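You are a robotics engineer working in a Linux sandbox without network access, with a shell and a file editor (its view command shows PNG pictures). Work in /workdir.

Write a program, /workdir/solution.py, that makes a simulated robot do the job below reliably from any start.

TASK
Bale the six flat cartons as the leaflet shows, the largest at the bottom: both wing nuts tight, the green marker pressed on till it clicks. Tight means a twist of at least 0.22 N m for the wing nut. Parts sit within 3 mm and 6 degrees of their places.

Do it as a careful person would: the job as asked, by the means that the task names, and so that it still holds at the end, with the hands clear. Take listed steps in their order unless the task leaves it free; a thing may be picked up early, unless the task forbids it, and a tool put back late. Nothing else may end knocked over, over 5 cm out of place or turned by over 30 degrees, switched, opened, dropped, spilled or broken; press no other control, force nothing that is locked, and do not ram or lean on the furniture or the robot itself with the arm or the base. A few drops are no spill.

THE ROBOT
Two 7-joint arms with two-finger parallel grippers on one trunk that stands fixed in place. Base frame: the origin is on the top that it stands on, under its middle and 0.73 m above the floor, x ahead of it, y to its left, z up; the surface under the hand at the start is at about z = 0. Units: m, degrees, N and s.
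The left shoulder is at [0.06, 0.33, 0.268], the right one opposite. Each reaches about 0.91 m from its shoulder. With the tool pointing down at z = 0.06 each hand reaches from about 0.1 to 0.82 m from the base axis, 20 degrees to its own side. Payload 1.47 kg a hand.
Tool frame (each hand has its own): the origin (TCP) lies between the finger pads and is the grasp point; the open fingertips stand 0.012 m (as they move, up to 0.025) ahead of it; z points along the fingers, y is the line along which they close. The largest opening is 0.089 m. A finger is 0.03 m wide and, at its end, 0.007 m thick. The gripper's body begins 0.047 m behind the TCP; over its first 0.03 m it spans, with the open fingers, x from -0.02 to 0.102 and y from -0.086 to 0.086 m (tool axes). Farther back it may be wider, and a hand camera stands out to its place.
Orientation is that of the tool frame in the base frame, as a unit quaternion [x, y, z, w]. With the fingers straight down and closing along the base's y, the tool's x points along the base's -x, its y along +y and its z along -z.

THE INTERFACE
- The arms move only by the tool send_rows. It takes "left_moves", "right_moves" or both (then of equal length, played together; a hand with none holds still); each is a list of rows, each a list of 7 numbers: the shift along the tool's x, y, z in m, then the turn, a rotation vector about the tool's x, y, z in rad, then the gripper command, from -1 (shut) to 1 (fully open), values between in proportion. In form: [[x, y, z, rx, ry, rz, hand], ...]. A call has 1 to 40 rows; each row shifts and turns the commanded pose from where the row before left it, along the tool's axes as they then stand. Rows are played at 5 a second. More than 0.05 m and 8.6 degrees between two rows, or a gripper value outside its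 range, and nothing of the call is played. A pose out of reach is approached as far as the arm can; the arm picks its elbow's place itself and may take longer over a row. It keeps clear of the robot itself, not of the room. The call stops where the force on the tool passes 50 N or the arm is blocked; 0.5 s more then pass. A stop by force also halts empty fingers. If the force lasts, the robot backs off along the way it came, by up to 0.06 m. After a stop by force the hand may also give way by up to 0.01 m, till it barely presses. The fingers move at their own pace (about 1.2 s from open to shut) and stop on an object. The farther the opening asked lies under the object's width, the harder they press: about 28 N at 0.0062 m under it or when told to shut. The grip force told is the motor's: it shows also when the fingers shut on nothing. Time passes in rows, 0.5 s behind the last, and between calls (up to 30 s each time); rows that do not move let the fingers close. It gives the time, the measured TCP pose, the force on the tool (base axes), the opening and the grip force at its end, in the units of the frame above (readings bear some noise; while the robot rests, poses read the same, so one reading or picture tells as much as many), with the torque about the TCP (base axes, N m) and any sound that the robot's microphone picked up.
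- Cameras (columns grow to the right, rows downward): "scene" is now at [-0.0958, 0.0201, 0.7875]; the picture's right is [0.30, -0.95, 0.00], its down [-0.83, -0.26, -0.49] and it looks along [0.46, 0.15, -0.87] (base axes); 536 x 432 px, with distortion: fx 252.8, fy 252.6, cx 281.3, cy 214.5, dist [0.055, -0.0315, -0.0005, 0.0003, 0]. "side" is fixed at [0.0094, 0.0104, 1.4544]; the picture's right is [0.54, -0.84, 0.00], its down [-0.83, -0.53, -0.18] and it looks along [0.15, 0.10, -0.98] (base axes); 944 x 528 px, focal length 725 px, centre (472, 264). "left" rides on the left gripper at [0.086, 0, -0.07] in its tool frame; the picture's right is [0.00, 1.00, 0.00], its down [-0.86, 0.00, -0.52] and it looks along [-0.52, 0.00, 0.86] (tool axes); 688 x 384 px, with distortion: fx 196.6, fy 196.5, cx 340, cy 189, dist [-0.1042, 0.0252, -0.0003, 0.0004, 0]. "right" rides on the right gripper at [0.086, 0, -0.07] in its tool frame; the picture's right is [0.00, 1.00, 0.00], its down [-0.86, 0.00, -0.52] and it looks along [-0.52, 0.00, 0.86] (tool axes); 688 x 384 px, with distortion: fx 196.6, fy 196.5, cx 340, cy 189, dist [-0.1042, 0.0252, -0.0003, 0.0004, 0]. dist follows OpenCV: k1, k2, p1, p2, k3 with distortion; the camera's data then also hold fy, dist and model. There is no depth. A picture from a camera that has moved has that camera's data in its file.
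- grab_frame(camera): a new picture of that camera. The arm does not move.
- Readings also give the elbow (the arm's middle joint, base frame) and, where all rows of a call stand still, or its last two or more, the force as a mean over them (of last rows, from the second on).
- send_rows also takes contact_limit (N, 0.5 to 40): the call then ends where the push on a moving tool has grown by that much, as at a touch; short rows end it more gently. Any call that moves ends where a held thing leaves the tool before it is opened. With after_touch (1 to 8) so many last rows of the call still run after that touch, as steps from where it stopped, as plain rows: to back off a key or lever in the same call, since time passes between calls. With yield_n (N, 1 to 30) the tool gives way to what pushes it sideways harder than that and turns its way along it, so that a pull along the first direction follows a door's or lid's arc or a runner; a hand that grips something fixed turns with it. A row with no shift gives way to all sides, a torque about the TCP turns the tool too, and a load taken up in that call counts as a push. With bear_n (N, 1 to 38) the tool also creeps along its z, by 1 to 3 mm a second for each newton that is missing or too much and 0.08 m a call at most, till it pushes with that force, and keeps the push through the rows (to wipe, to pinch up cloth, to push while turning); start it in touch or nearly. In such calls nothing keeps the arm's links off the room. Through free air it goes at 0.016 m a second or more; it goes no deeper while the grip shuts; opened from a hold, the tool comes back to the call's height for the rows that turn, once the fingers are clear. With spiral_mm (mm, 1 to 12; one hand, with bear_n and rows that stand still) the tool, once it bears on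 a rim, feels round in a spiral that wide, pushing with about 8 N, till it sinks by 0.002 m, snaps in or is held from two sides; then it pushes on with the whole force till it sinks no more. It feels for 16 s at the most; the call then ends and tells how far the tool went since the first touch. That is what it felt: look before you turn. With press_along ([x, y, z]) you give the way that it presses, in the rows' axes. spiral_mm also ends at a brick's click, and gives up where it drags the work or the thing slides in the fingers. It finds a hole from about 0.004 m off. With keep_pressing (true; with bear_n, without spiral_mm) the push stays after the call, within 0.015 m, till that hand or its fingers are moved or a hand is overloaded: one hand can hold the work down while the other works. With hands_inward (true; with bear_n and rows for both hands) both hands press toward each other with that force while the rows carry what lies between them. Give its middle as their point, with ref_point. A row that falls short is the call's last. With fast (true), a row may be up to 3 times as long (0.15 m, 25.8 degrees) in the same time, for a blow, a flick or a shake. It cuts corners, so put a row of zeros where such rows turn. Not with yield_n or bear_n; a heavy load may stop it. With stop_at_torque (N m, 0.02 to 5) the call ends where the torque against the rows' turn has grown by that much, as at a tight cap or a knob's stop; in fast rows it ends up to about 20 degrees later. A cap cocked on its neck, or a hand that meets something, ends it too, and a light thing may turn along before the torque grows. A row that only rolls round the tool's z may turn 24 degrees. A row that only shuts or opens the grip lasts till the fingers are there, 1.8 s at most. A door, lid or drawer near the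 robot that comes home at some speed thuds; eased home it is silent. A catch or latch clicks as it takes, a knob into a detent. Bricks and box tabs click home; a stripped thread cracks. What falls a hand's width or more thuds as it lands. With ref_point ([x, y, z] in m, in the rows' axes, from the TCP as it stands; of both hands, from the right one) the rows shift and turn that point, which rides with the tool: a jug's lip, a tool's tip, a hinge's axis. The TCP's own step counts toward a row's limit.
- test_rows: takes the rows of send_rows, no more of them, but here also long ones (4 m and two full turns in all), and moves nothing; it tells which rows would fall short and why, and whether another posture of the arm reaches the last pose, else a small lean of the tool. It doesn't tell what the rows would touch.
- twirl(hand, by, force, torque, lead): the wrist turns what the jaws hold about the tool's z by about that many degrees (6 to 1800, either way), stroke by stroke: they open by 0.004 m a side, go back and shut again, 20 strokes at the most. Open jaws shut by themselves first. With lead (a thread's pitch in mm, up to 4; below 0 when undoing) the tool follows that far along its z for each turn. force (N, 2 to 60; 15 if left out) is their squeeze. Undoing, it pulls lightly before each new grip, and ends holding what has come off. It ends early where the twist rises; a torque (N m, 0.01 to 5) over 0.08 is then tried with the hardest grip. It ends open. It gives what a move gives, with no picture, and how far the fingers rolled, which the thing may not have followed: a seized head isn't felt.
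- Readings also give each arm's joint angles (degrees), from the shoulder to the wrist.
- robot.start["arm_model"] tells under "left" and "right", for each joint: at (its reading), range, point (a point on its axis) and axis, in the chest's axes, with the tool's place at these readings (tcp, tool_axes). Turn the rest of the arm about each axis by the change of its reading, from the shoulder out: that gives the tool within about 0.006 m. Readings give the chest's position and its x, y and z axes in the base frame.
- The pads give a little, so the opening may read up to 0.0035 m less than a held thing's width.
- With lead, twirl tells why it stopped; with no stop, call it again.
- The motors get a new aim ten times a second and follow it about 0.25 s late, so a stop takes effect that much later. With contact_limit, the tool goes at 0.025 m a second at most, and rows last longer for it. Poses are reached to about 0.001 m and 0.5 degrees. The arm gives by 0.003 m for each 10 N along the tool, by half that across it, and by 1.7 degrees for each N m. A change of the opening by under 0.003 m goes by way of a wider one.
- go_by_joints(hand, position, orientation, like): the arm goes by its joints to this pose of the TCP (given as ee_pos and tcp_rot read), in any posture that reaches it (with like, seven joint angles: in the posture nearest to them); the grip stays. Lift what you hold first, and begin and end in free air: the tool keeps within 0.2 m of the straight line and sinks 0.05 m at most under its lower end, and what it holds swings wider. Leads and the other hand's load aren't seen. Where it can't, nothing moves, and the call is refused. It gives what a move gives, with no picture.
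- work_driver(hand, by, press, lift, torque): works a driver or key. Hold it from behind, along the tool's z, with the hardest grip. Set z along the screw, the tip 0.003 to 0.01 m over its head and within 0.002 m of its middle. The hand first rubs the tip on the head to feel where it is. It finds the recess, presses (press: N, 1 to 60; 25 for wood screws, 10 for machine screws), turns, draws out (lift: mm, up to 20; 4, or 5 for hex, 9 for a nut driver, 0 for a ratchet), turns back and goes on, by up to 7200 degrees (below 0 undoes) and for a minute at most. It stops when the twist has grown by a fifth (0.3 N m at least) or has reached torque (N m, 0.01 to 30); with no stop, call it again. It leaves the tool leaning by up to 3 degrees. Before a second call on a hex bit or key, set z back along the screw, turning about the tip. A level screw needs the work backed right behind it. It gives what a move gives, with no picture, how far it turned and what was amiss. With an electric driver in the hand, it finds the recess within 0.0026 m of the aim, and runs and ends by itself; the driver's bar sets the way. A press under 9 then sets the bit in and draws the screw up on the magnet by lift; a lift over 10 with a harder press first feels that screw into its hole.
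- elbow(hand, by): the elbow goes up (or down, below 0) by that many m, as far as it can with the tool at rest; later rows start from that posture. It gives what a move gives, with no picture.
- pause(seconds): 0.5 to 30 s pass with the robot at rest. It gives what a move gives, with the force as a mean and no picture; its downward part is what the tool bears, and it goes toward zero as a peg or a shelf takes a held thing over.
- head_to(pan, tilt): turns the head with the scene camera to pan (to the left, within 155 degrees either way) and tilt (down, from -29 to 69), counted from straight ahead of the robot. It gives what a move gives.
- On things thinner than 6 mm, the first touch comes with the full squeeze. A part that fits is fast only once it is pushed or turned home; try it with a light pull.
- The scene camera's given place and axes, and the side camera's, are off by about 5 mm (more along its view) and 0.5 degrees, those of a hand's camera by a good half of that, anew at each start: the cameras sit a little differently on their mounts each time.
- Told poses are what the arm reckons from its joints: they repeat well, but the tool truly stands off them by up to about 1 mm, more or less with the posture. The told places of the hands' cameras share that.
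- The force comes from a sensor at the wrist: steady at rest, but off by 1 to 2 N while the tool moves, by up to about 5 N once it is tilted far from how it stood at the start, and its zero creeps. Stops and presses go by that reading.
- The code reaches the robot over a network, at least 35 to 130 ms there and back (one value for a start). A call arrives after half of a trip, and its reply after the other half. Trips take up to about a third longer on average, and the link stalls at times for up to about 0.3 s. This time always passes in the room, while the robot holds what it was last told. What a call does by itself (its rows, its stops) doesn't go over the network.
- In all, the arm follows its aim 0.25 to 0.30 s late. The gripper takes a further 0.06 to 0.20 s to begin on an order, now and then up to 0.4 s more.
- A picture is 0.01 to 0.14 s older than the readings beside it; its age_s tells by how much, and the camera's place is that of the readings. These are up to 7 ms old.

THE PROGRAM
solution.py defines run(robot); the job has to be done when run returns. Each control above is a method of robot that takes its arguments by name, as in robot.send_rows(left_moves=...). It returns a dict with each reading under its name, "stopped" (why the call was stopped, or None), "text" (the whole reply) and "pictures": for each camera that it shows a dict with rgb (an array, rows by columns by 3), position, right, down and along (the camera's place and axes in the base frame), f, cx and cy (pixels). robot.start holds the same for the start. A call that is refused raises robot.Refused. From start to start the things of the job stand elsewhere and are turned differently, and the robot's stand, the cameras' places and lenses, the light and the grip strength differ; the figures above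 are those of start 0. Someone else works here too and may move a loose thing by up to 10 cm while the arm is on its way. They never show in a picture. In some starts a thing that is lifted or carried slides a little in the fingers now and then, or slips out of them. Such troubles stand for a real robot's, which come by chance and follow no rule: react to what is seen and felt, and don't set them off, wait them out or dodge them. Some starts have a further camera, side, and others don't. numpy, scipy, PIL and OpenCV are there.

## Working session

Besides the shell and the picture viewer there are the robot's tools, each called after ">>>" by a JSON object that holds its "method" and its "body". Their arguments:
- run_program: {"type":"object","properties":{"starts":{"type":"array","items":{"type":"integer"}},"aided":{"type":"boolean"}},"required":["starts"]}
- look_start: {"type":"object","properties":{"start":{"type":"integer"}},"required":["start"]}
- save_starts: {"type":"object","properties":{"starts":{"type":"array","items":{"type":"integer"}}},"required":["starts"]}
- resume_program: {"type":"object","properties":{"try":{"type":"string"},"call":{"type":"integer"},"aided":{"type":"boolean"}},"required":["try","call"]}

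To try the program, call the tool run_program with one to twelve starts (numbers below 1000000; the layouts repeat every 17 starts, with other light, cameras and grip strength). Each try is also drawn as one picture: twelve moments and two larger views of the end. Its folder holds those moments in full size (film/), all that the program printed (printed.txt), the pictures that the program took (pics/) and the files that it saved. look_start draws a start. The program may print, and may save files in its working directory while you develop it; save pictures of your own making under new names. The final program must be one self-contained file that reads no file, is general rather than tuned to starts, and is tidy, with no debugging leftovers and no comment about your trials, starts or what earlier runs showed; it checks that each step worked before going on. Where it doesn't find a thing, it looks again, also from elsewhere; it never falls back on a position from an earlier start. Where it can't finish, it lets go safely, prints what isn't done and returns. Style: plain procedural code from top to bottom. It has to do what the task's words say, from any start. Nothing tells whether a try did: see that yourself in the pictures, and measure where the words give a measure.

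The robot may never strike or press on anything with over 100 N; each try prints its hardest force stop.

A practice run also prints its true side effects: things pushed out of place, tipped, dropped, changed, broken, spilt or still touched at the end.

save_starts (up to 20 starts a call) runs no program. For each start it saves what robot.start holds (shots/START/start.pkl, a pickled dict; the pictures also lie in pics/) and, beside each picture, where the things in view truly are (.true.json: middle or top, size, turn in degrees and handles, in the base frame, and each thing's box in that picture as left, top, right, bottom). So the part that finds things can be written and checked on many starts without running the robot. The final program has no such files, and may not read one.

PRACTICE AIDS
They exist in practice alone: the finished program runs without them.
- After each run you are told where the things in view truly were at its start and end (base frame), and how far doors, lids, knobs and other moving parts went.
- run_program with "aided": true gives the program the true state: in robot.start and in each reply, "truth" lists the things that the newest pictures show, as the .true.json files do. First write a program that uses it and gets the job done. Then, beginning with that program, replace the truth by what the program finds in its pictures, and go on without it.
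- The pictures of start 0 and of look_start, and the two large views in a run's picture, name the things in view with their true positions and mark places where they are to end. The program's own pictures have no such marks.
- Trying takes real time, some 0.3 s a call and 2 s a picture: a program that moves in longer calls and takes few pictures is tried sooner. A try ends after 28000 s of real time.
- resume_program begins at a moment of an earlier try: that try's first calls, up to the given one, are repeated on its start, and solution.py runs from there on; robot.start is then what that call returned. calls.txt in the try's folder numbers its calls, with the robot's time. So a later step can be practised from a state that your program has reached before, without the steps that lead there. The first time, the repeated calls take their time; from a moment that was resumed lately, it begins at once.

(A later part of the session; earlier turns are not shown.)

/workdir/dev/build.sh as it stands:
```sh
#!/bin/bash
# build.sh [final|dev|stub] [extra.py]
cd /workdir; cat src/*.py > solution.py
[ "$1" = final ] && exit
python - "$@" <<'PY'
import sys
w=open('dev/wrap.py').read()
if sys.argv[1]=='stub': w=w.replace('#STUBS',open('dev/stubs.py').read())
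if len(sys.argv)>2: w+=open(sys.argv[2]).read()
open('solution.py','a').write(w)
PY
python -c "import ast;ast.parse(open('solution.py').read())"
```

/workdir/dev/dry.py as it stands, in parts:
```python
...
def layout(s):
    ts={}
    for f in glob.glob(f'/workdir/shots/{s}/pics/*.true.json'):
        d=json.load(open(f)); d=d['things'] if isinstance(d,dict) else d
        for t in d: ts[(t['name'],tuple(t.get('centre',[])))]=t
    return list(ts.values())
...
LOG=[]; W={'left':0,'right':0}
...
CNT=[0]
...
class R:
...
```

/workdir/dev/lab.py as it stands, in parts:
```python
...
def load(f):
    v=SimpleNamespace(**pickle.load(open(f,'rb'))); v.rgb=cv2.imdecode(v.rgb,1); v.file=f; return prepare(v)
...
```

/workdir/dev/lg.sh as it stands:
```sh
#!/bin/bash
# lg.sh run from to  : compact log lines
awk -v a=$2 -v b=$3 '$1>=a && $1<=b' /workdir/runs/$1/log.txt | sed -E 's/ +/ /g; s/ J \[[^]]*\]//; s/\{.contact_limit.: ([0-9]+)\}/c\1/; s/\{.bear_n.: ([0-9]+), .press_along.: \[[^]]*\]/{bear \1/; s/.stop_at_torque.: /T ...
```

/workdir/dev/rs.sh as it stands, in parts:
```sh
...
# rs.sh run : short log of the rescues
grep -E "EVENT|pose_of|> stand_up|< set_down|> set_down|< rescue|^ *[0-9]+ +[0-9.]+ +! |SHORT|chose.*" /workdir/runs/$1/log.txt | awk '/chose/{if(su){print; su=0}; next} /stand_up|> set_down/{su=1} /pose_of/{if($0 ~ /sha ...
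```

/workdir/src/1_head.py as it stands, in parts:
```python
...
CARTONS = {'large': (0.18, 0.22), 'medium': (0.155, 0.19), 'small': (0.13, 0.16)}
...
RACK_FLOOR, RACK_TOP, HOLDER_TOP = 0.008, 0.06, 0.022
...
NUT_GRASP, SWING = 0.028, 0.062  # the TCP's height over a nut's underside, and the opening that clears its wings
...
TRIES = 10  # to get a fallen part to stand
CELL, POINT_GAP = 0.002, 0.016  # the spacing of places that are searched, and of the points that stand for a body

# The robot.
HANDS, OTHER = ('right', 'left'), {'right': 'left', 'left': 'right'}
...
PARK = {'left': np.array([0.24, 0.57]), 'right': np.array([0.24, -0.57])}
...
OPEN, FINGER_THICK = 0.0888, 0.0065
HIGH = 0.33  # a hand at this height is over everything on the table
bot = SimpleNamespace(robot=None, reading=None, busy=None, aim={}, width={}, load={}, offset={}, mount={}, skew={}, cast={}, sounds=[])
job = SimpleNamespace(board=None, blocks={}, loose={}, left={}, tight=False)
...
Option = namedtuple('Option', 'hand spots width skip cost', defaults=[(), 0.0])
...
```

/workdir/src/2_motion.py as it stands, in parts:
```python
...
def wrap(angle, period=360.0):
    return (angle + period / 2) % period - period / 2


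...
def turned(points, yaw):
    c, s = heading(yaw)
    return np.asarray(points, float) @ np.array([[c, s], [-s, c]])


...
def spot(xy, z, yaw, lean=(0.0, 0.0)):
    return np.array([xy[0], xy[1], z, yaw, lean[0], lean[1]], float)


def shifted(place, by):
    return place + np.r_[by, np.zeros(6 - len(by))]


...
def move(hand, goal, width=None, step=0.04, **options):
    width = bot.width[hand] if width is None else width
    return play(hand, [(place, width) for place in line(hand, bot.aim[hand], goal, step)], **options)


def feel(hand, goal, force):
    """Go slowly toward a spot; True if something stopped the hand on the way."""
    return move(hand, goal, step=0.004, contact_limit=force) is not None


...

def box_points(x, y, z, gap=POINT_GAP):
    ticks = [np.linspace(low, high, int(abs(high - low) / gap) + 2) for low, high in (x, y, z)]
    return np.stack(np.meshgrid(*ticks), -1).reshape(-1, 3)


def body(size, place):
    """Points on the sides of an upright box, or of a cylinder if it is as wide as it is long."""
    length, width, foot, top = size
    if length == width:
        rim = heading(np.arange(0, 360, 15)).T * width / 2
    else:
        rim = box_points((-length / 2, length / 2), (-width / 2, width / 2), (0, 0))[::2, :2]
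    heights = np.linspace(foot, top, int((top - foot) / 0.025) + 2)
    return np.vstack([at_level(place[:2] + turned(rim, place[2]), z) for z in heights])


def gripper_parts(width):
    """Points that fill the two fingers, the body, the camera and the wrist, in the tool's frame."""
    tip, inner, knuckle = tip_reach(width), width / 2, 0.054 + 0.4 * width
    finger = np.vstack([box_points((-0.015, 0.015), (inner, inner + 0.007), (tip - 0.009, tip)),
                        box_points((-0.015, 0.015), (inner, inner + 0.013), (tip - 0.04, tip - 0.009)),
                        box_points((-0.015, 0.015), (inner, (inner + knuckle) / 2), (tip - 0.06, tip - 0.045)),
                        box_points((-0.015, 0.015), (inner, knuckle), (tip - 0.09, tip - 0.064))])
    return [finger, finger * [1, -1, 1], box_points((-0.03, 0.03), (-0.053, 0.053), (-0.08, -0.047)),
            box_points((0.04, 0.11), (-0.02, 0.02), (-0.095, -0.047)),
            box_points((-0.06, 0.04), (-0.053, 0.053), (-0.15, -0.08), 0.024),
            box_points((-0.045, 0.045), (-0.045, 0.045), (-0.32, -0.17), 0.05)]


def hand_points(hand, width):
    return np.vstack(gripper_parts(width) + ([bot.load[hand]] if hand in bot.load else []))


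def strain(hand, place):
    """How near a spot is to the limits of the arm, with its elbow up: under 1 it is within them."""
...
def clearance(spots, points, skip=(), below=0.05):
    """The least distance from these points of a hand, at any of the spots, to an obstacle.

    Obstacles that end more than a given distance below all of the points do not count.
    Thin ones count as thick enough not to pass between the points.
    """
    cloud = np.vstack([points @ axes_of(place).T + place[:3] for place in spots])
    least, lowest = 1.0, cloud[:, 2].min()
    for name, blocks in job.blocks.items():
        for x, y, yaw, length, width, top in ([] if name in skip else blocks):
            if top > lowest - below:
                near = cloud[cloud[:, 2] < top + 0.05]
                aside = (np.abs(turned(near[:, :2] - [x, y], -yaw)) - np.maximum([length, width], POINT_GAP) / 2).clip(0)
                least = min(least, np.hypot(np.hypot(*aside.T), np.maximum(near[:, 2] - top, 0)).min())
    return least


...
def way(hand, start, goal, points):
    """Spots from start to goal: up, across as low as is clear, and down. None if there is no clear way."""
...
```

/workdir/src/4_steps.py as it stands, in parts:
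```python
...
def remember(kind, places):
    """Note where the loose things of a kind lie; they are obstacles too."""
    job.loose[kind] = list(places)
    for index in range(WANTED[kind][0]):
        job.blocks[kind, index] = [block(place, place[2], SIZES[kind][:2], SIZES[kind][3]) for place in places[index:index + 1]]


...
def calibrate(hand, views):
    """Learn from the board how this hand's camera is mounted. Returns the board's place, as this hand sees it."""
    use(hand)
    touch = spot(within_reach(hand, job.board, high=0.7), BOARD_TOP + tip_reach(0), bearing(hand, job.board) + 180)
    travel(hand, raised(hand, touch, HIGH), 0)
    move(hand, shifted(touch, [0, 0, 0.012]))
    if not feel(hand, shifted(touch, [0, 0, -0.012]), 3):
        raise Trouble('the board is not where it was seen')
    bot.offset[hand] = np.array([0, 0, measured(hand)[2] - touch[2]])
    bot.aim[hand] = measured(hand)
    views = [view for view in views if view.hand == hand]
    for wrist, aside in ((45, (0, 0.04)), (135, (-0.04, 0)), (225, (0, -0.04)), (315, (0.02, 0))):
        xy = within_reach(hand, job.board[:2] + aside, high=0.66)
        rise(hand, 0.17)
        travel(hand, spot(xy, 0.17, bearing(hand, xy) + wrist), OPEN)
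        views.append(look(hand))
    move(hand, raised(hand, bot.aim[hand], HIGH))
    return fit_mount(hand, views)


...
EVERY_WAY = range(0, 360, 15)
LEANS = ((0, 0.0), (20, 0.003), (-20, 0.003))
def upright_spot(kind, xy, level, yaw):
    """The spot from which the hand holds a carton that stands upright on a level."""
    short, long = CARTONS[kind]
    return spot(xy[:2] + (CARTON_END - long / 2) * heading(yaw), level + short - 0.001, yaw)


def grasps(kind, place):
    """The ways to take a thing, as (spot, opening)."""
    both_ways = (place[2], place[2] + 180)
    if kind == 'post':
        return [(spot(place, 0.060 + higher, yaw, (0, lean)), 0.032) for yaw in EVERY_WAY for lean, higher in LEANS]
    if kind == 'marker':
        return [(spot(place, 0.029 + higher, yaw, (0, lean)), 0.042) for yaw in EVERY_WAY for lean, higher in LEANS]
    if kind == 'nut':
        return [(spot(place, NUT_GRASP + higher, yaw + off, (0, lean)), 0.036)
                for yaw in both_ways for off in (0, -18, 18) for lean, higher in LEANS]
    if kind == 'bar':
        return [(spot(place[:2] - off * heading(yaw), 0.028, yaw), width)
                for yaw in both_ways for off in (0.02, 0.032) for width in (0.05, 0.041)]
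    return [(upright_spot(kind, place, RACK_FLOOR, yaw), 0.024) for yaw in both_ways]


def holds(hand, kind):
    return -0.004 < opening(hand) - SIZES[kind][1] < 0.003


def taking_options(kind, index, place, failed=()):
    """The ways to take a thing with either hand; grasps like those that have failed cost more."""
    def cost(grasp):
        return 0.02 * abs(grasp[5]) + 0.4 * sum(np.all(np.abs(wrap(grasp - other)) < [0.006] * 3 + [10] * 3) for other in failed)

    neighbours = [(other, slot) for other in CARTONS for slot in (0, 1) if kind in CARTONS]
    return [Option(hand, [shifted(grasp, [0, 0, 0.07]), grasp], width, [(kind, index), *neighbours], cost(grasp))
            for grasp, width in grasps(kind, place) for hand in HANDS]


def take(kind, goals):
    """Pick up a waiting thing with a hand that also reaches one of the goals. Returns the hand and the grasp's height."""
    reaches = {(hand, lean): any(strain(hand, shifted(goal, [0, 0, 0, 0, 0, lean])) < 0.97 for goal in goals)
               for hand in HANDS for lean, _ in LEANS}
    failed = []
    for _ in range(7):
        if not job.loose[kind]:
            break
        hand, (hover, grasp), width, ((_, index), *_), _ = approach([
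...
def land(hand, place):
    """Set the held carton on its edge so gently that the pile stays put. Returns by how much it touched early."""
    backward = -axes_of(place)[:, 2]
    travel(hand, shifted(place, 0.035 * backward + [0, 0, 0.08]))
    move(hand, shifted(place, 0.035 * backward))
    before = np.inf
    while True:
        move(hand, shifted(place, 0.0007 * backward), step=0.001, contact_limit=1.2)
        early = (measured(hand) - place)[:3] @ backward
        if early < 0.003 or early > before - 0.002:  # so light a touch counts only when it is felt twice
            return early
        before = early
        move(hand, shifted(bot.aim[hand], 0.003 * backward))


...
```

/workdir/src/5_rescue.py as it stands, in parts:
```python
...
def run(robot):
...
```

```bash
cd /workdir && cat > dev/t25.py <<'E'
import sys
args=sys.argv[1:]; __name__='x'
exec(open('/workdir/dev/dry.py').read())
class Stop(Exception): pass
def set_bar():
    global POINT_GAP
    place=job.loose['bar'][0]; print('bar',place,'board',job.board)
    for grasp,width in grasps('bar',place):
        spots=[shifted(grasp,[0,0,.07]),grasp]; B=dict(job.blocks); out=[]
        coarse=clearance(spots,hand_points('x',width),[('bar',0)],0)
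        d=box_points.__defaults__; box_points.__defaults__=(0.003,); POINT_GAP=0.001; P=hand_points('x',width)
        for n in B:
            if n in (('bar',0),'table'): continue
            job.blocks={n:B[n]}; c=clearance(spots,P,(),0)
            if c<0.008: out.append('%s %.1f'%(n,c*1000))
        job.blocks=B; box_points.__defaults__=d; POINT_GAP=0.016
        print('  ',grasp[[0,1,3]],width,'coarse %.1f'%(coarse*1000),out,'strain',[round(strain(h,grasp),2) for h in HANDS])
    raise Stop
def lay_carton(*a): remember(a[0],job.loose[a[0]][1:])
def square_carton(*a): pass
def set_post(*a): remember('post',job.loose['post'][1:])
for s in map(int,args):
    TR=layout(s); job.blocks.clear(); bot.load.clear(); job.loose.clear(); bot.busy=None; job.board=None; LOG.clear(); N=[0]; CNT[0]=0
    bot.reading={h+k:v for h in HANDS for k,v in (('_elbow',[0,0,1]),('_joint angles',[0]*7))}
    for h in HANDS: bot.aim[h]=spot(PARK[h],HIGH,0); bot.width[h]=OPEN
    R.start=bot.reading; print('layout',s)
    try: run(R)
    except Stop: pass
E
python dev/t25.py 16 14 4 13 | sed 's/np.float64//g'; grep -A1 "> take bar" runs/043_start50/log.txt | cut -c1-100;  grep "chose" runs/043_start50/log.txt | grep " 0.028 " | head -2
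```

```text
layout 16
bar [  0.245  -0.075 -15.   ] board [0.315 0.1   0.   ]
   [  0.226  -0.07  -15.   ] 0.05 coarse 0.0 ['board 0.0'] strain [(0.8), (0.77)]
   [  0.226  -0.07  -15.   ] 0.041 coarse 0.0 ['board 0.0'] strain [(0.8), (0.77)]
   [  0.214  -0.067 -15.   ] 0.05 coarse 0.0 ['board 0.0'] strain [(0.8), (0.76)]
   [  0.214  -0.067 -15.   ] 0.041 coarse 0.0 ['board 0.0'] strain [(0.8), (0.76)]
   [  0.264  -0.08  165.   ] 0.05 coarse 0.0 ['board 0.0'] strain [(0.79), (0.66)]
   [  0.264  -0.08  165.   ] 0.041 coarse 0.0 ['board 0.0'] strain [(0.79), (0.66)]
   [  0.276  -0.083 165.   ] 0.05 coarse 0.0 ['board 0.0', 'studs 1.5'] strain [(0.79), (0.64)]
   [  0.276  -0.083 165.   ] 0.041 coarse 0.0 ['board 2.0', 'studs 2.4'] strain [(0.79), (0.64)]
layout 14
bar [ 0.33  -0.081  2.   ] board [0.315 0.1   0.   ]
   [ 0.31  -0.082  2.   ] 0.05 coarse 0.0 ['board 0.0', 'studs 0.0'] strain [(0.83), (0.72)]
   [ 0.31  -0.082  2.   ] 0.041 coarse 0.0 ['board 2.7', 'studs 0.0'] strain [(0.83), (0.72)]
   [ 0.298 -0.082  2.   ] 0.05 coarse 0.0 ['board 0.0', 'studs 0.1'] strain [(0.82), (0.71)]
   [ 0.298 -0.082  2.   ] 0.041 coarse 0.0 ['board 3.1', 'studs 0.0'] strain [(0.82), (0.71)]
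   [  0.35  -0.08 182.  ] 0.05 coarse 0.0 ['board 0.0', 'studs 4.4'] strain [(0.75), (0.59)]
   [  0.35  -0.08 182.  ] 0.041 coarse 0.4 ['board 1.3', 'studs 4.4'] strain [(0.75), (0.59)]
   [  0.362  -0.08  182.   ] 0.05 coarse 0.0 ['board 0.0'] strain [(0.74), (0.58)]
   [  0.362  -0.08  182.   ] 0.041 coarse 0.9 ['board 0.9'] strain [(0.74), (0.58)]
layout 4
bar [ 0.363 -0.028 -5.   ] board [0.315 0.15  0.   ]
   [ 0.343 -0.026 -5.   ] 0.05 coarse 0.0 ['board 0.0', 'studs 0.0'] strain [(0.77), (0.8)]
   [ 0.343 -0.026 -5.   ] 0.041 coarse 0.0 ['board 0.0', 'studs 0.0'] strain [(0.77), (0.8)]
   [ 0.331 -0.025 -5.   ] 0.05 coarse 0.0 ['board 0.0', 'studs 0.0'] strain [(0.76), (0.8)]
   [ 0.331 -0.025 -5.   ] 0.041 coarse 0.0 ['board 0.0', 'studs 0.0'] strain [(0.76), (0.8)]
   [  0.383  -0.03  175.   ] 0.05 coarse 0.0 ['board 0.0'] strain [(0.68), (0.62)]
   [  0.383  -0.03  175.   ] 0.041 coarse 0.1 ['board 0.1'] strain [(0.68), (0.62)]
   [  0.395  -0.031 175.   ] 0.05 coarse 0.0 ['board 0.0'] strain [(0.67), (0.61)]
   [  0.395  -0.031 175.   ] 0.041 coarse 1.1 ['board 1.1'] strain [(0.67), (0.61)]
layout 13
bar [0.364 0.017 5.   ] board [0.315 0.2   0.   ]
   [0.344 0.015 5.   ] 0.05 coarse 0.0 ['board 0.6', 'studs 4.0'] strain [(0.81), (0.77)]
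   [0.344 0.015 5.   ] 0.041 coarse 0.0 ['board 5.1', 'studs 4.0'] strain [(0.81), (0.77)]
   [0.332 0.014 5.   ] 0.05 coarse 0.0 ['board 1.6', 'studs 0.0'] strain [(0.8), (0.76)]
   [0.332 0.014 5.   ] 0.041 coarse 0.0 ['board 6.1', 'studs 0.0'] strain [(0.8), (0.76)]
   [  0.384   0.019 185.   ] 0.05 coarse 0.0 ['board 0.0'] strain [(0.63), (0.67)]
   [  0.384   0.019 185.   ] 0.041 coarse 1.6 ['board 1.6'] strain [(0.63), (0.67)]
   [  0.396   0.02  185.   ] 0.05 coarse 0.0 ['board 0.0'] strain [(0.62), (0.66)]
   [  0.396   0.02  185.   ] 0.041 coarse 0.5 ['board 0.5'] strain [(0.62), (0.66)]
 551  1057.5      > take bar
 552  1057.5        . r 1  [0.2762, 0.0998, 0.2097] a [180, 0, 0] w 0.0416 F [-0.4, 0.3, -0.6] Mz 0.
 554  1061.6        chose right [  0.2765  -0.0846   0.028  165.3      0.       0.    ] 0.041 room 0.0024 strain 0.79
 575  1092.6        chose right [  0.366  -0.3     0.028 189.      0.      0.   ] 0.036 room 0.0038 strain 0.80
```

```bash
cd /workdir && python - <<'E'
def sub(p,a,b):
    s=open(p).read(); assert s.count(a)==1,(p,a,s.count(a)); open(p,'w').write(s.replace(a,b))
p='src/2_motion.py'
sub(p,"""def box_points(x, y, z, gap=POINT_GAP):
    ticks = [np.linspace(low, high, int(abs(high - low) / gap) + 2) for low, high in (x, y, z)]
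""","""def box_points(x, y, z, gap=0.008):
    \"\"\"Points that fill a box, so closely that a stud cannot pass between them.\"\"\"
    ticks = [np.linspace(*ends, int(np.ptp(ends) / step) + 2) for ends, step in ((x, gap), (y, gap), (z, 2 * gap))]
""")
sub(p,"(-width / 2, width / 2), (0, 0))[::2, :2]","(-width / 2, width / 2), (0, 0), 0.016)[::2, :2]")
sub(p,"(-0.095, -0.047)),","(-0.095, -0.047), 0.012),")
sub(p,"(-0.15, -0.08), 0.024),","(-0.15, -0.08), 0.016),")
sub(p,"(-0.32, -0.17), 0.05)]","(-0.32, -0.17), 0.03)]")
sub(p,"""    Thin ones count as thick enough not to pass between the points.
""","")
sub(p,"np.maximum([length, width], POINT_GAP) / 2).clip(0)","[length / 2, width / 2]).clip(0)")
sub('src/1_head.py',"CELL, POINT_GAP = 0.002, 0.016  # the spacing of places that are searched, and of the points that stand for a body\n","CELL = 0.002  # the spacing of the places that are searched\n")
p='src/4_steps.py'
s=open(p).read(); a=s.index('def grasps('); b=s.index('def holds(')
s=s[:a]+'''def grasps(kind, place):
    """The ways to take a thing, as (spot, opening, cost)."""
    both_ways = (place[2], place[2] + 180)
    if kind in CARTONS:
        return [(upright_spot(kind, place, RACK_FLOOR, yaw), 0.024, 0.0) for yaw in both_ways]
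    if kind == 'bar':  # off its middle, so that the camera sees a hole; next to the board, with one finger hugging it
        return [(spot(place[:2] + turned([-off, aside], yaw), 0.028, yaw), width, cost + off)
                for yaw in both_ways for off in (0.02, 0.032, 0.038)
                for width, aside, cost in ((0.05, 0, 0), (0.041, 0, 0.03), (0.041, 0.002, 0.14), (0.041, -0.002, 0.14))]
    z, width, yaws = {'post': (0.060, 0.032, EVERY_WAY), 'marker': (0.029, 0.042, EVERY_WAY),
                      'nut': (NUT_GRASP, 0.036, np.add.outer(both_ways, (0, -18, 18)).ravel())}[kind]
    return [(spot(place, z + higher, yaw, (0, lean)), width, 0.02 * abs(lean)) for yaw in yaws for lean, higher in LEANS]


'''+s[b:]
a=s.index('def taking_options('); b=s.index('def take(')
s=s[:a]+'''def taking_options(kind, index, place, failed=()):
    """The ways to take a thing with either hand; grasps like those that have failed cost more."""
    skip = [(kind, index)] + [(other, slot) for other in CARTONS for slot in (0, 1) if kind in CARTONS]
    options = []
    for grasp, width, cost in grasps(kind, place):
        cost += 0.3 * sum(np.all(np.abs(wrap(grasp - other)) < [0.0015] * 3 + [10] * 3) for other in failed)
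        options += [Option(hand, [shifted(grasp, [0, 0, 0.07]), grasp], width, skip, cost) for hand in HANDS]
    return options


'''+s[b:]
open(p,'w').write(s)
E
grep -n "box_points" src/3_vision.py
time (python dev/dry.py 3 6 14 16 4 0 1 2 5 > /tmp/d1n.txt &  python dev/dry.py 7 8 9 10 11 12 13 15 > /tmp/d2n.txt; wait); cat /tmp/d1n.txt /tmp/d2n.txt | grep -E "^[0-9]|set_bar|Stopped|STRAIN|room 0.00[01]" | grep -v "push_edge.*0.0018" | cut -c1-130
```

```text
318:            strip = box_points(xs, ys, (BOARD_TOP + 2 * CARTON_THICK, BOARD_TOP + 4 * CARTON_THICK))
3 ok [3350]
     set_bar/take right [  0.295  -0.038   0.028 177.      0.      0.   ] room 0.0042 strain 0.75
6 ok [3306]
14 ok [3393]
     set_bar/take right [ 0.292 -0.084  0.028  2.     0.     0.   ] room 0.0042 strain 0.82
16 ok [3344]
     set_bar/take right [  0.276  -0.083   0.028 165.      0.      0.   ] room 0.0020 strain 0.79
4 ok [3362]
     set_bar/take right [  0.401  -0.033   0.028 175.      0.      0.   ] room 0.0036 strain 0.66
0 ok [3349]
     set_bar/take right [  0.259  -0.04    0.028 185.      0.      0.   ] room 0.0042 strain 0.77
1 ok [3421]
2 ok [3420]
     set_bar/take right [  0.253  -0.093   0.028 182.      0.      0.   ] room 0.0042 strain 0.80
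5 ok [3426]
7 ok [3502]
     set_bar/take right [  0.36   -0.094   0.028 180.      0.      0.   ] room 0.0042 strain 0.75
     set_nut/take left [  0.546  -0.088   0.031  32.      0.    -20.   ] room 0.0011 strain 0.65
8 ok [3362]
     set_bar/take right [  0.352  -0.09    0.028 186.      0.      0.   ] room 0.0042 strain 0.75
9 ok [3366]
     set_bar/take right [  0.383  -0.091   0.028 179.      0.      0.   ] room 0.0042 strain 0.72
10 ok [3430]
     set_bar/take right [   0.282   -0.094    0.028 -179.       0.       0.   ] room 0.0042 strain 0.79
11 ok [3301]
12 ok [3347]
13 ok [3373]
     set_bar/take right [0.344 0.015 0.028 5.    0.    0.   ] room 0.0040 strain 0.81
15 ok [3332]
     set_bar/take left [  0.335   0.095   0.028 174.      0.      0.   ] room 0.0042 strain 0.77
real	1m53.807s
user	3m33.925s
sys	0m0.185s
```

```bash
cd /workdir && sed -i 's/for off in (0.02, 0.032, 0.038)/for off in (0.02, 0.032)/' src/4_steps.py && grep "truth held" runs/043_start50/log.txt runs/040_*/log.txt | grep -E "0\.1[23]" | sed -E 's/ +/ /g' | cut -c1-140 | head -12; python dev/dry.py 14 4 | grep -E "^[0-9]|set_bar"; bash dev/build.sh dev
```

```text
runs/043_start50/log.txt: 133 262.1 truth held ([0.417, 0.16, 0.059], 45.0, 0) [-0.129 0.4831 -0.1 ] -30.0
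runs/043_start50/log.txt: 564 1075.3 truth held ([0.315, 0.067, 0.139], 90.0, 1) [32.4023 -0.3167 -1.9 ] 0.3
runs/043_start50/log.txt: 585 1104.8 truth held ([0.313, -0.02, 0.137], -19.0, 0) [0.6324 0.0112 1.6 ] 0.5
runs/043_start50/log.txt: 645 1243.8 truth held ([0.317, 0.22, 0.136], -27.0, 0) [-0.8262 -0.876 -0.7 ] -22.0
runs/043_start50/log.txt: 649 1247.5 truth held ([0.316, 0.22, 0.11], -27.0, 0) [-0.1363 -0.7151 -0.8 ] -21.8
runs/043_start50/log.txt: 757 1492.3 truth held ([0.315, 0.1, 0.123], 128.0, 0) [ 0.2744 -0.6517 0.3 ] -37.3
runs/040_start49/log.txt: 409 679.5 truth held ([0.315, 0.333, 0.139], -90.0, 0) [32.7999 0.1318 -0.8 ] 0.4
runs/040_start49/log.txt: 430 710.0 truth held ([0.314, 0.178, 0.136], 57.0, 0) [-1.6577 0.7084 0.2 ] -22.4
runs/040_start49/log.txt: 491 850.5 truth held ([0.314, 0.42, 0.136], 122.0, 0) [-0.2467 -0.2629 0.6 ] 22.5
runs/040_start49/log.txt: 625 1142.3 truth held ([0.314, 0.3, 0.123], -135.0, 0) [ 0.2 -0.4 -0.4] -45.0
runs/040_start54/log.txt: 464 799.8 truth held ([0.265, 0.185, 0.132], -89.0, 5) [ 34.8987 -0.2962 -17.5 ] 0.5
runs/040_start54/log.txt: 486 848.0 truth held ([0.267, 0.031, 0.136], 46.0, 0) [-2.2615 0.5795 0.1 ] 21.8
14 ok [3375]
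     set_bar/take right [  0.35   -0.082   0.028 182.      0.      0.   ] room 0.0033 strain 0.75
4 ok [3362]
     set_bar/take right [  0.395  -0.033   0.028 175.      0.      0.   ] room 0.0031 strain 0.67
```

>>> {"method": "run_program", "body": {"starts": [65,41], "aided": true}}

```text
start 65: the program ran to its end; ended at 1217 s after 646 calls; force stops 1, the hardest at 50 N; side effects: none; picture: runs/044_start65/film.png
truly, at the start (base frame, m): guide post middle [0.221, -0.161, 0.043], turned 90.0 degrees; guide post middle [0.269, -0.161, 0.043], turned 90.0 degrees; guide post middle [0.221, -0.209, 0.043], turned 90.0 degrees; guide post middle [0.269, -0.209, 0.043], turned 90.0 degrees; large flat carton middle [0.315, 0.472, 0.098], turned 0.0 degrees; large flat carton middle [0.315, 0.404, 0.098], turned 0.0 degrees; medium flat carton middle [0.315, 0.442, 0.086], turned 0.0 degrees; medium flat carton middle [0.315, 0.34, 0.086], turned 0.0 degrees; small flat carton middle [0.315, 0.374, 0.073], turned 0.0 degrees; small flat carton middle [0.315, 0.306, 0.073], turned 0.0 degrees; press bar middle [0.33, -0.081, 0.014], turned 2.0 degrees; wing nut middle [0.373, -0.272, 0.012], turned 171.0 degrees; wing nut middle [0.442, -0.168, 0.012], turned 5.0 degrees; bale marker middle [0.44, -0.224, 0.009], turned 84.0 degrees; leaflet middle [0.608, 0.09, 0.133], turned -90.0 degrees; green return box lid flap middle [0.33, -0.425, 0.002], turned to -0.0 degrees (shut 90.0, open 0.0)
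truly, at the end (base frame, m): guide post middle [0.416, 0.16, 0.043], turned -165.0 degrees; guide post middle [0.214, 0.161, 0.043], turned -30.0 degrees; guide post middle [0.416, 0.04, 0.043], turned 120.0 degrees; guide post middle [0.214, 0.04, 0.043], turned 122.0 degrees; large flat carton middle [0.314, 0.1, 0.024], turned -90.0 degrees; large flat carton middle [0.315, 0.1, 0.03], turned -90.0 degrees; medium flat carton middle [0.314, 0.1, 0.037], turned -90.0 degrees; medium flat carton middle [0.315, 0.101, 0.044], turned -90.0 degrees; small flat carton middle [0.313, 0.101, 0.051], turned -89.0 degrees; small flat carton middle [0.315, 0.1, 0.058], turned -90.0 degrees; press bar middle [0.315, 0.101, 0.076], turned 90.0 degrees; wing nut middle [0.315, -0.019, 0.089], turned 161.0 degrees; wing nut middle [0.315, 0.219, 0.089], turned -173.0 degrees; bale marker middle [0.315, 0.101, 0.087], turned -110.0 degrees; green return box left back ear middle [0.22, -0.594, 0.002], turned to 0.0 degrees (shut 90.0, open 0.0); green return box left lid wing middle [0.232, -0.503, 0.002], turned to 0.0 degrees (shut 90.0, open 0.0)
truly, parts that move: green return box lid flap turns from 90 (shut) to 0 (open) degrees: -0 at the start, -0 to -0 on the way, -0 at the end; green return box left back ear turns from 90 (shut) to 0 (open) degrees: 0 at the start, 0 to 0 on the way, 0 at the end; green return box left lid wing turns from 90 (shut) to 0 (open) degrees: 0 at the start, 0 to 0 on the way, 0 at the end; green return box lid turns from 90 (shut) to 0 (open) degrees: -0 at the start, -0 to -0 on the way, -0 at the end; green return box right lid wing turns from 90 (shut) to 0 (open) degrees: 0 at the start, 0 to 0 on the way, 0 at the end
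The bale is done.
calls 646 cpu 49 events [(31, 'calibrate:left', ' the force on the tool passed '), (641, 'set_marker:', '', 'heard: snap')]

start 41: the program ran to its end; ended at 1274 s after 645 calls; force stops 0; side effects: none; picture: runs/044_start41/film.png
truly, at the start (base frame, m): guide post middle [0.221, -0.161, 0.043], turned 90.0 degrees; guide post middle [0.269, -0.161, 0.043], turned 90.0 degrees; guide post middle [0.221, -0.209, 0.043], turned 90.0 degrees; guide post middle [0.269, -0.209, 0.043], turned 90.0 degrees; large flat carton middle [0.315, 0.472, 0.098], turned 0.0 degrees; large flat carton middle [0.315, 0.404, 0.098], turned 0.0 degrees; medium flat carton middle [0.315, 0.442, 0.086], turned 0.0 degrees; medium flat carton middle [0.315, 0.34, 0.086], turned 0.0 degrees; small flat carton middle [0.315, 0.374, 0.073], turned 0.0 degrees; small flat carton middle [0.315, 0.306, 0.073], turned 0.0 degrees; press bar middle [0.328, -0.094, 0.014], turned 0.0 degrees; wing nut middle [0.41, -0.159, 0.012], turned -71.0 degrees; wing nut middle [0.546, -0.088, 0.012], turned -166.0 degrees; bale marker middle [0.491, -0.188, 0.009], turned -6.0 degrees; leaflet middle [0.578, 0.174, 0.133], turned -84.0 degrees
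truly, at the end (base frame, m): guide post middle [0.416, 0.16, 0.043], turned 45.0 degrees; guide post middle [0.213, 0.16, 0.043], turned 48.0 degrees; guide post middle [0.416, 0.04, 0.043], turned -180.0 degrees; guide post middle [0.214, 0.04, 0.043], turned 122.0 degrees; large flat carton middle [0.316, 0.101, 0.024], turned -90.0 degrees; large flat carton middle [0.315, 0.099, 0.03], turned -90.0 degrees; medium flat carton middle [0.315, 0.101, 0.037], turned -90.0 degrees; medium flat carton middle [0.315, 0.101, 0.044], turned -90.0 degrees; small flat carton middle [0.314, 0.099, 0.051], turned -90.0 degrees; small flat carton middle [0.315, 0.101, 0.058], turned -90.0 degrees; press bar middle [0.315, 0.099, 0.076], turned 90.0 degrees; wing nut middle [0.315, -0.019, 0.089], turned 162.0 degrees; wing nut middle [0.315, 0.219, 0.089], turned 121.0 degrees; bale marker middle [0.315, 0.099, 0.087], turned 114.0 degrees; green return box left back ear middle [0.219, -0.594, 0.002], turned to 0.0 degrees (shut 90.0, open 0.0); green return box left lid wing middle [0.232, -0.503, 0.002], turned to 0.0 degrees (shut 90.0, open 0.0)
truly, parts that move: green return box left back ear turns from 90 (shut) to 0 (open) degrees: 0 at the start, 0 to 0 on the way, 0 at the end; green return box left lid wing turns from 90 (shut) to 0 (open) degrees: 0 at the start, 0 to 0 on the way, 0 at the end; green return box lid flap turns from 90 (shut) to 0 (open) degrees: -0 at the start, -0 to -0 on the way, -0 at the end; green return box lid turns from 90 (shut) to 0 (open) degrees: -0 at the start, -0 to -0 on the way, -0 at the end; green return box right lid wing turns from 90 (shut) to 0 (open) degrees: 0 at the start, 0 to 0 on the way, 0 at the end
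The bale is done.
calls 645 cpu 50 events [(642, 'set_marker:/fit:rightmarker', ' it sank and bears again, or i', 'heard: snap')]
```

```bash
cd /workdir; rm -rf old/src_044; cp -r src old/src_044; awk '$1>=22 && $1<=45' runs/044_start65/log.txt | sed -E 's/ +/ /g' | cut -c1-230; grep -h -A4 "> calibrate left" runs/04[034]*/log.txt | grep contact_limit | sed -E 's/ +/ /g' | cut -c1-200
```

```text
 22 40.5 . l 4 [0.2866, 0.3866, 0.3298] a [180, 0, 0] w 0.0888 F [0.1, 0.0, 0.2] Mz -0.01 J [-30, -50, 10, 139, 7, 90, -24] 
 24 43.0 look 7 bale_
 25 43.0 . l 5 [0.2882, 0.3066, 0.3299] a [180, 0, 0] w 0.0888 F [-0.2, -0.1, 0.2] Mz 0.0 J [-27, -54, 19, 139, 15, 93, -15] 
 27 45.6 look 8 bale_
 27 45.6 > calibrate left
 28 45.6 . l 1 [0.2882, 0.3069, 0.3298] a [180, 0, 0] w 0.0 F [-0.2, 0.1, 0.0] Mz 0.0 J [-27, -54, 19, 139, 15, 93, -15] 
 29 47.6 . l 9 [0.319, 0.0965, 0.3299] a [138, 0, 0] w 0.0 F [-0.3, 0.0, 0.3] Mz 0.01 J [-14, -37, 40, 123, 23, 86, -23] 
 30 50.0 . l 7 [0.3194, 0.0976, 0.0566] a [138, 0, 0] w 0.0 F [0.4, -0.1, 0.1] Mz 0.0 J [-31, -11, 76, 153, 21, 32, -15] 
 31 52.0 . l 7 {'contact_limit': 3} [0.319, 0.0975, 0.0449] a [138, 0, 0] w 0.0 F [-0.3, -0.2, 0.0] Mz 0.0 J [-40, -8, 85, 154, 16, 28, -12] row 5 (left hand): the force on the tool passed its limit at 50 
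 32 53.5 . l 4 [0.319, 0.0969, 0.1707] a [138, 0, 0] w 0.0 F [-0.3, 0.1, 0.2] Mz 0.0 J [-14, -32, 52, 145, 29, 59, -24] 
 33 54.8 . l 20 [0.3196, 0.1371, 0.1707] a [8, 0, 0] w 0.0888 F [-0.2, 0.1, 0.1] Mz 0.0 J [12, -27, 23, 150, 13, 55, -146] 
 35 61.6 look 9 calibrate_left
 36 61.6 . l 13 [0.2799, 0.097, 0.1701] a [88, 0, 0] w 0.0888 F [0.0, 0.2, 0.1] Mz 0.0 J [1, -35, 43, 150, 27, 60, -67] 
 38 65.9 look 10 calibrate_left
 39 65.9 . l 1 [0.2798, 0.097, 0.1699] a [88, 0, 0] w 0.0888 F [-0.2, 0.1, 0.2] Mz 0.0 J [1, -35, 43, 150, 27, 60, -67] 
 40 66.7 . l 14 [0.3191, 0.056, 0.1707] a [178, 0, 0] w 0.0888 F [-0.2, 0.1, -0.2] Mz 0.01 J [-26, -37, 67, 139, 38, 64, 14] 
 42 71.1 look 11 calibrate_left
 43 71.1 . l 16 [0.3388, 0.0967, 0.1702] a [-85, 0, 0] w 0.0888 F [-0.2, -0.1, 0.0] Mz 0.01 J [-41, -56, 68, 139, 52, 77, 93] 
 44 74.9 . l 0 elbow [0.3393, 0.097, 0.1701] a [-85, 0, 0] w 0.0888 F [-0.1, 0.2, 0.3] Mz 0.0 J [-15, -26, 52, 143, 25, 57, 115] 
 31 53.5 . l 6 {'contact_limit': 3} [0.3167, 0.2959, 0.0444] a [173, 0, 0] w 0.0 F [-0.1, 0.4, 0.4] Mz 0.01 J [-19, -20, 32, 170, 23, 28, -16] row 5 (left hand): TOUCH by as much as w 
 31 53.8 . l 6 {'contact_limit': 3} [0.2694, 0.1473, 0.0444] a [139, 0, 0] w 0.0 F [0.6, 0.3, 1.2] Mz -0.02 J [-18, -30, 70, 164, 50, 38, -35] row 5 (left hand): TOUCH by as much as w 
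 31 54.4 . l 6 {'contact_limit': 3} [0.314, 0.0993, 0.0445] a [137, 0, 0] w 0.0 F [-0.9, 0.9, 2.8] Mz 0.01 J [-38, -10, 84, 154, 20, 29, -15] row 5 (left hand): TOUCH by as much as w 
 31 53.2 . l 7 {'contact_limit': 3} [0.3142, 0.1002, 0.0447] a [138, 0, 0] w 0.0 F [-0.6, 0.1, 1.9] Mz 0.0 J [-36, -9, 82, 154, 19, 28, -14] row 5 (left hand): TOUCH by as much as w 
 31 55.9 . l 7 {'contact_limit': 3} [0.319, 0.1008, 0.0444] a [139, 0, 0] w 0.0 F [0.9, -1.1, 0.8] Mz 0.01 J [-38, -7, 83, 154, 16, 28, -11] row 6 (left hand): TOUCH by as much as w 
 31 52.0 . l 7 {'contact_limit': 3} [0.319, 0.0975, 0.0449] a [138, 0, 0] w 0.0 F [-0.3, -0.2, 0.0] Mz 0.0 J [-40, -8, 85, 154, 16, 28, -12] row 5 (left hand): the force on the tool passed its limit a
```

```bash
cd /workdir && grep -H "passed its" runs/0[234]*/log.txt | sed -E 's/ +/ /g; s/ J \[[^]]*\]//' | cut -c6-200 | head -20; sed -n '28,34p' runs/044_start65/calls.txt | cut -c1-260; ls runs/044_start65
```

```text
033_start37/log.txt: 314 634.3 . r 8 [0.2435, 0.2227, 0.1043] a [180, -17, 0] w 0.0 F [0.2, -0.5, 1.9] Mz 0.0 row 8 (right hand): the force on the tool passed its limit at 56 
041_start49/log.txt: 43 346.4 . l 16 [0.3666, 0.2836, 0.0872] a [89, 31, 2] w 0.0888 F [1.8, 0.9, 3.2] Mz 0.03 row 16 (left hand): the force on the tool passed its limit at 58 
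044_start65/log.txt: 31 52.0 . l 7 {'contact_limit': 3} [0.319, 0.0975, 0.0449] a [138, 0, 0] w 0.0 F [-0.3, -0.2, 0.0] Mz 0.0 row 5 (left hand): the force on the tool passed its limit at 50 
28 47.6 s send_rows
29 50.0 s send_rows
30 52.0 s send_rows
31 53.5 s send_rows
32 54.8 s send_rows
33 60.6 s send_rows
34 61.6 s pause
calls.txt
ck
film
film.png
log.txt
pics
printed.txt
solution.py
v
```

```bash
cd /workdir && bash dev/lg.sh 033_start37 296 330 200 | cut -c1-200; cat runs/033_start37/printed.txt | cut -c1-300
```

```text
 296 600.0 . l 15 [0.2284, 0.1447, 0.2109] a [-180, 0, 0] w 0.0889 F [-0.5, -0.4, -0.9] Mz 0.01 
 296 604.0 chose left [ 0.2287 0.1455 0.21 180.0771 0. 0. ] 0.0888 room 0.1074 strain 0.78
 298 605.1 look 44 square_carton_medium
 298 605.1 > off_centre medium 0.0407
 298 605.1 truth ([0.246, 0.196, 0.083], -78.0, 21) [-19. 46.]
 298 605.1 < off_centre [-0.0078 -0.0001 0.0119]
 298 605.1 > push_edge medium 0.0407 [-1. -0.] 0.0 -0.0
 299 605.1 . l 17 [0.2398, 0.5707, 0.3302] a [-79, 0, 0] w 0.0889 F [-0.2, -0.2, -0.5] Mz 0.01 
 300 609.4 . r 1 [0.238, -0.5701, 0.3291] a [67, 0, 0] w 0.0 F [0.1, -0.3, 0.1] Mz 0.0 
 302 611.5 . r 36 [0.158, 0.1503, 0.0827] a [-90, 0, 0] w 0.0 F [-0.1, -0.4, -0.1] Mz 0.01 
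 302 619.6 chose right [ 0.1806 0.1499 0.067 -89.9229 0. 0. ] 0 room 0.0310 strain 0.87
 303 619.6 . r 5 c3 [0.1613, 0.1493, 0.0668] a [-90, 0, 0] w 0.0 F [0.2, -0.4, 0.0] Mz 0.0 
 304 621.3 . r 5 c5 [0.1805, 0.1499, 0.0668] a [-90, 0, 0] w 0.0 F [0.0, -0.4, -0.2] Mz 0.0 
 305 623.0 . r 1 [0.1765, 0.1497, 0.0666] a [-90, 0, 0] w 0.0 F [-0.1, -0.3, 0.1] Mz -0.01 
 306 623.9 . r 1 [0.1763, 0.1495, 0.097] a [-90, 0, 0] w 0.0 F [0.1, -0.1, 0.0] Mz 0.01 
 306 624.9 > push_edge medium 0.0407 [-0. -1.] 0.045 -0.0
 308 624.9 . r 16 [0.3098, 0.0289, 0.0829] a [-180, 0, 0] w 0.0 F [0.1, -0.7, 0.2] Mz 0.0 
 308 629.0 chose right [ 0.3097 0.0486 0.067 -179.9229 0. 0. ] 0 room 0.0178 strain 0.48
 309 629.0 . r 5 c3 [0.3101, 0.0292, 0.0671] a [-180, 0, 0] w 0.0 F [-0.1, -0.3, 0.2] Mz 0.0 
 310 630.7 . r 5 c5 [0.3092, 0.0486, 0.0667] a [180, 0, 0] w 0.0 F [0.2, -0.5, -0.2] Mz -0.01 
 311 632.5 . r 1 [0.3098, 0.0448, 0.0668] a [180, 0, 0] w 0.0 F [0.0, -0.3, 0.0] Mz -0.01 
 312 633.4 . r 1 [0.3091, 0.0443, 0.0971] a [180, 0, 0] w 0.0 F [0.2, -0.3, 0.0] Mz 0.0 
 312 634.3 > push_edge medium 0.0407 [0. 1.] -0.045 0.0
 314 634.3 . r 8 [0.2435, 0.2227, 0.1043] a [180, -17, 0] w 0.0 F [0.2, -0.5, 1.9] Mz 0.0 row 8 (right hand): the force on the tool passed its limit at 56 
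 314 636.5 ! push_edge Trouble('the arm was held up on its way')
 314 636.5 ! square_carton Trouble('the arm was held up on its way')
 314 636.5 ! bale Trouble('the arm was held up on its way')
Not finished: the arm was held up on its way
EXC Trouble('the arm was held up on its way') 314
calls 314 cpu 39 events [(72, 'stock', 'medium', [[-1.3, -0.7, -0.1], [45.9, 0.5, -0.3]]), (283, 'locate err', 'medium', [45.7, -0.2, 0.6]), (314, 'square_carton:medium/push_edge:medium', ' the force on the tool passed ')]
```

```bash
cd /workdir && for r in runs/02[5-9]* runs/03[0-13]* runs/04[034]*; do f=$r/log.txt; [ -f $f ] || continue; n=$(grep -cE "> (take|lay_carton) (large|medium|small)" $f); c=$(grep -E "< take " $f | wc -l); s=$(grep -E "left the tool|Slipped" $f | sed -E 's/ +/ /g' | grep -oE "^ [0-9]+ |! [a-z_]+" | tr -d '\n' | cut -c1-110); [ $c -gt 0 ] && echo "${r:5} takes=$c cartons=$(grep -cE '> take (large|medium|small)' $f) $s"; done; cat runs/031_start*/printed.txt | cut -c1-260 | head -24
```

```text
025_start11 takes=14 cartons=6 
025_start2 takes=13 cartons=6 
025_start6 takes=5 cartons=1 
029_start0 takes=13 cartons=7 
029_start1 takes=12 cartons=6 
030_start1 takes=13 cartons=6  523  523 ! fit 523 ! start_nut
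030_start3 takes=4 cartons=0 
030_start4 takes=14 cartons=6 
031_start0 takes=5 cartons=1  45 
031_start1 takes=5 cartons=1  95 
031_start2 takes=5 cartons=1  62  96 
031_start5 takes=5 cartons=1  44 
031_start7 takes=5 cartons=1 
031_start8 takes=4 cartons=1 
033_start29 takes=14 cartons=6 
033_start37 takes=8 cartons=4 
033_start40 takes=1 cartons=0  85 ! fit 85 ! set_post 86  86 ! bale
040_start49 takes=14 cartons=6 
040_start54 takes=14 cartons=6 
043_start48 takes=10 cartons=6 
043_start50 takes=14 cartons=6 
044_start41 takes=14 cartons=6 
044_start65 takes=14 cartons=6 
calls 110 cpu 5 events [(45, '', ' the held thing left the tool;', 'heard: thud'), (49, 'post', 'it slipped out of the fingers', [0.279, -0.075, 0.211, 133.693, 0.18, -0.422], [([0.221, -0.111, 0.043], 90.0, 0), ([0.358, 0.101, 0.028], 126.0, 90), ([0.221, -0.
calls 129 cpu 7 events [(63, 'locate err', 'bar', [4.5, -3.5, -0.1]), (82, 'locate err', 'marker', [-7.2, -3.3, 0.0]), (87, 'locate err', 'marker', [-7.0, -3.0, 0.0]), (95, '', ' the held thing left the tool;'), (100, 'marker', 'it slipped out of the fingers',
calls 101 cpu 5 events [(62, '', ' the held thing left the tool;'), (66, 'bar', 'it slipped out of the fingers', [0.25, -0.101, 0.091, -177.938, 0.46, 0.106], [([0.217, -0.099, 0.014], 6.0, 0)]), (96, '', ' the held thing left the tool;', 'heard: thud'), (100,
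calls 114 cpu 5 events [(43, '', '', 'heard: thud'), (44, '', ' the held thing left the tool;'), (48, 'post', 'it slipped out of the fingers', [0.331, 0.099, 0.162, -134.822, 0.106, -0.044], [([0.221, -0.161, 0.043], 90.0, 0), ([0.271, 0.112, 0.028], 79.0, 90)
calls 111 cpu 5 events []
calls 133 cpu 11 events [(36, 'locate err', 'post', [-0.7, 6.3, -0.0]), (40, 'locate err', 'post', [-0.5, 6.3, -0.0]), (61, 'locate err', 'bar', [-5.2, -5.3, 0.2]), (65, 'locate err', 'bar', [4.0, 3.8, 0.1]), (69, 'locate err', 'bar', [-5.3, -5.3, 0.1]), (73, 
```

```bash
cd /workdir && python - <<'E'
def sub(p,a,b):
    s=open(p).read(); assert s.count(a)==1,(p,a,s.count(a)); open(p,'w').write(s.replace(a,b))
sub('src/2_motion.py','''def feel(hand, goal, force):
    """Go slowly toward a spot; True if something stopped the hand on the way."""
    return move(hand, goal, step=0.004, contact_limit=force) is not None''','''def feel(hand, goal, force, step=0.004):
    """Go slowly toward a spot; True if something stopped the hand on the way."""
    return move(hand, goal, step=step, contact_limit=force) is not None''')
sub('src/4_steps.py',"if not feel(hand, shifted(touch, [0, 0, -0.012]), 3):","if not feel(hand, shifted(touch, [0, 0, -0.012]), 3, step=0.0015):")
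sub('src/4_steps.py',"move(hand, shifted(place, 0.0007 * backward), step=0.001, contact_limit=1.2)","feel(hand, shifted(place, 0.0007 * backward), 1.2, step=0.001)")
E
awk 'length>120 {n++} length>130 {print FILENAME":"FNR": "length} END{print n}' src/*.py | tr '\n' ' '; python -m pyflakes --version; python -m pycodestyle --version; bash dev/build.sh dev
```

```text
src/1_head.py:45: 137 src/1_head.py:70: 135 src/2_motion.py:56: 132 src/3_vision.py:85: 132 src/3_vision.py:279: 131 src/3_vision.py:311: 132 src/3_vision.py:394: 137 src/5_rescue.py:54: 136 src/5_rescue.py:78: 141 src/5_rescue.py:252: 135 32 python3.13: No module named pyflakes
python3.13: No module named pycodestyle
```

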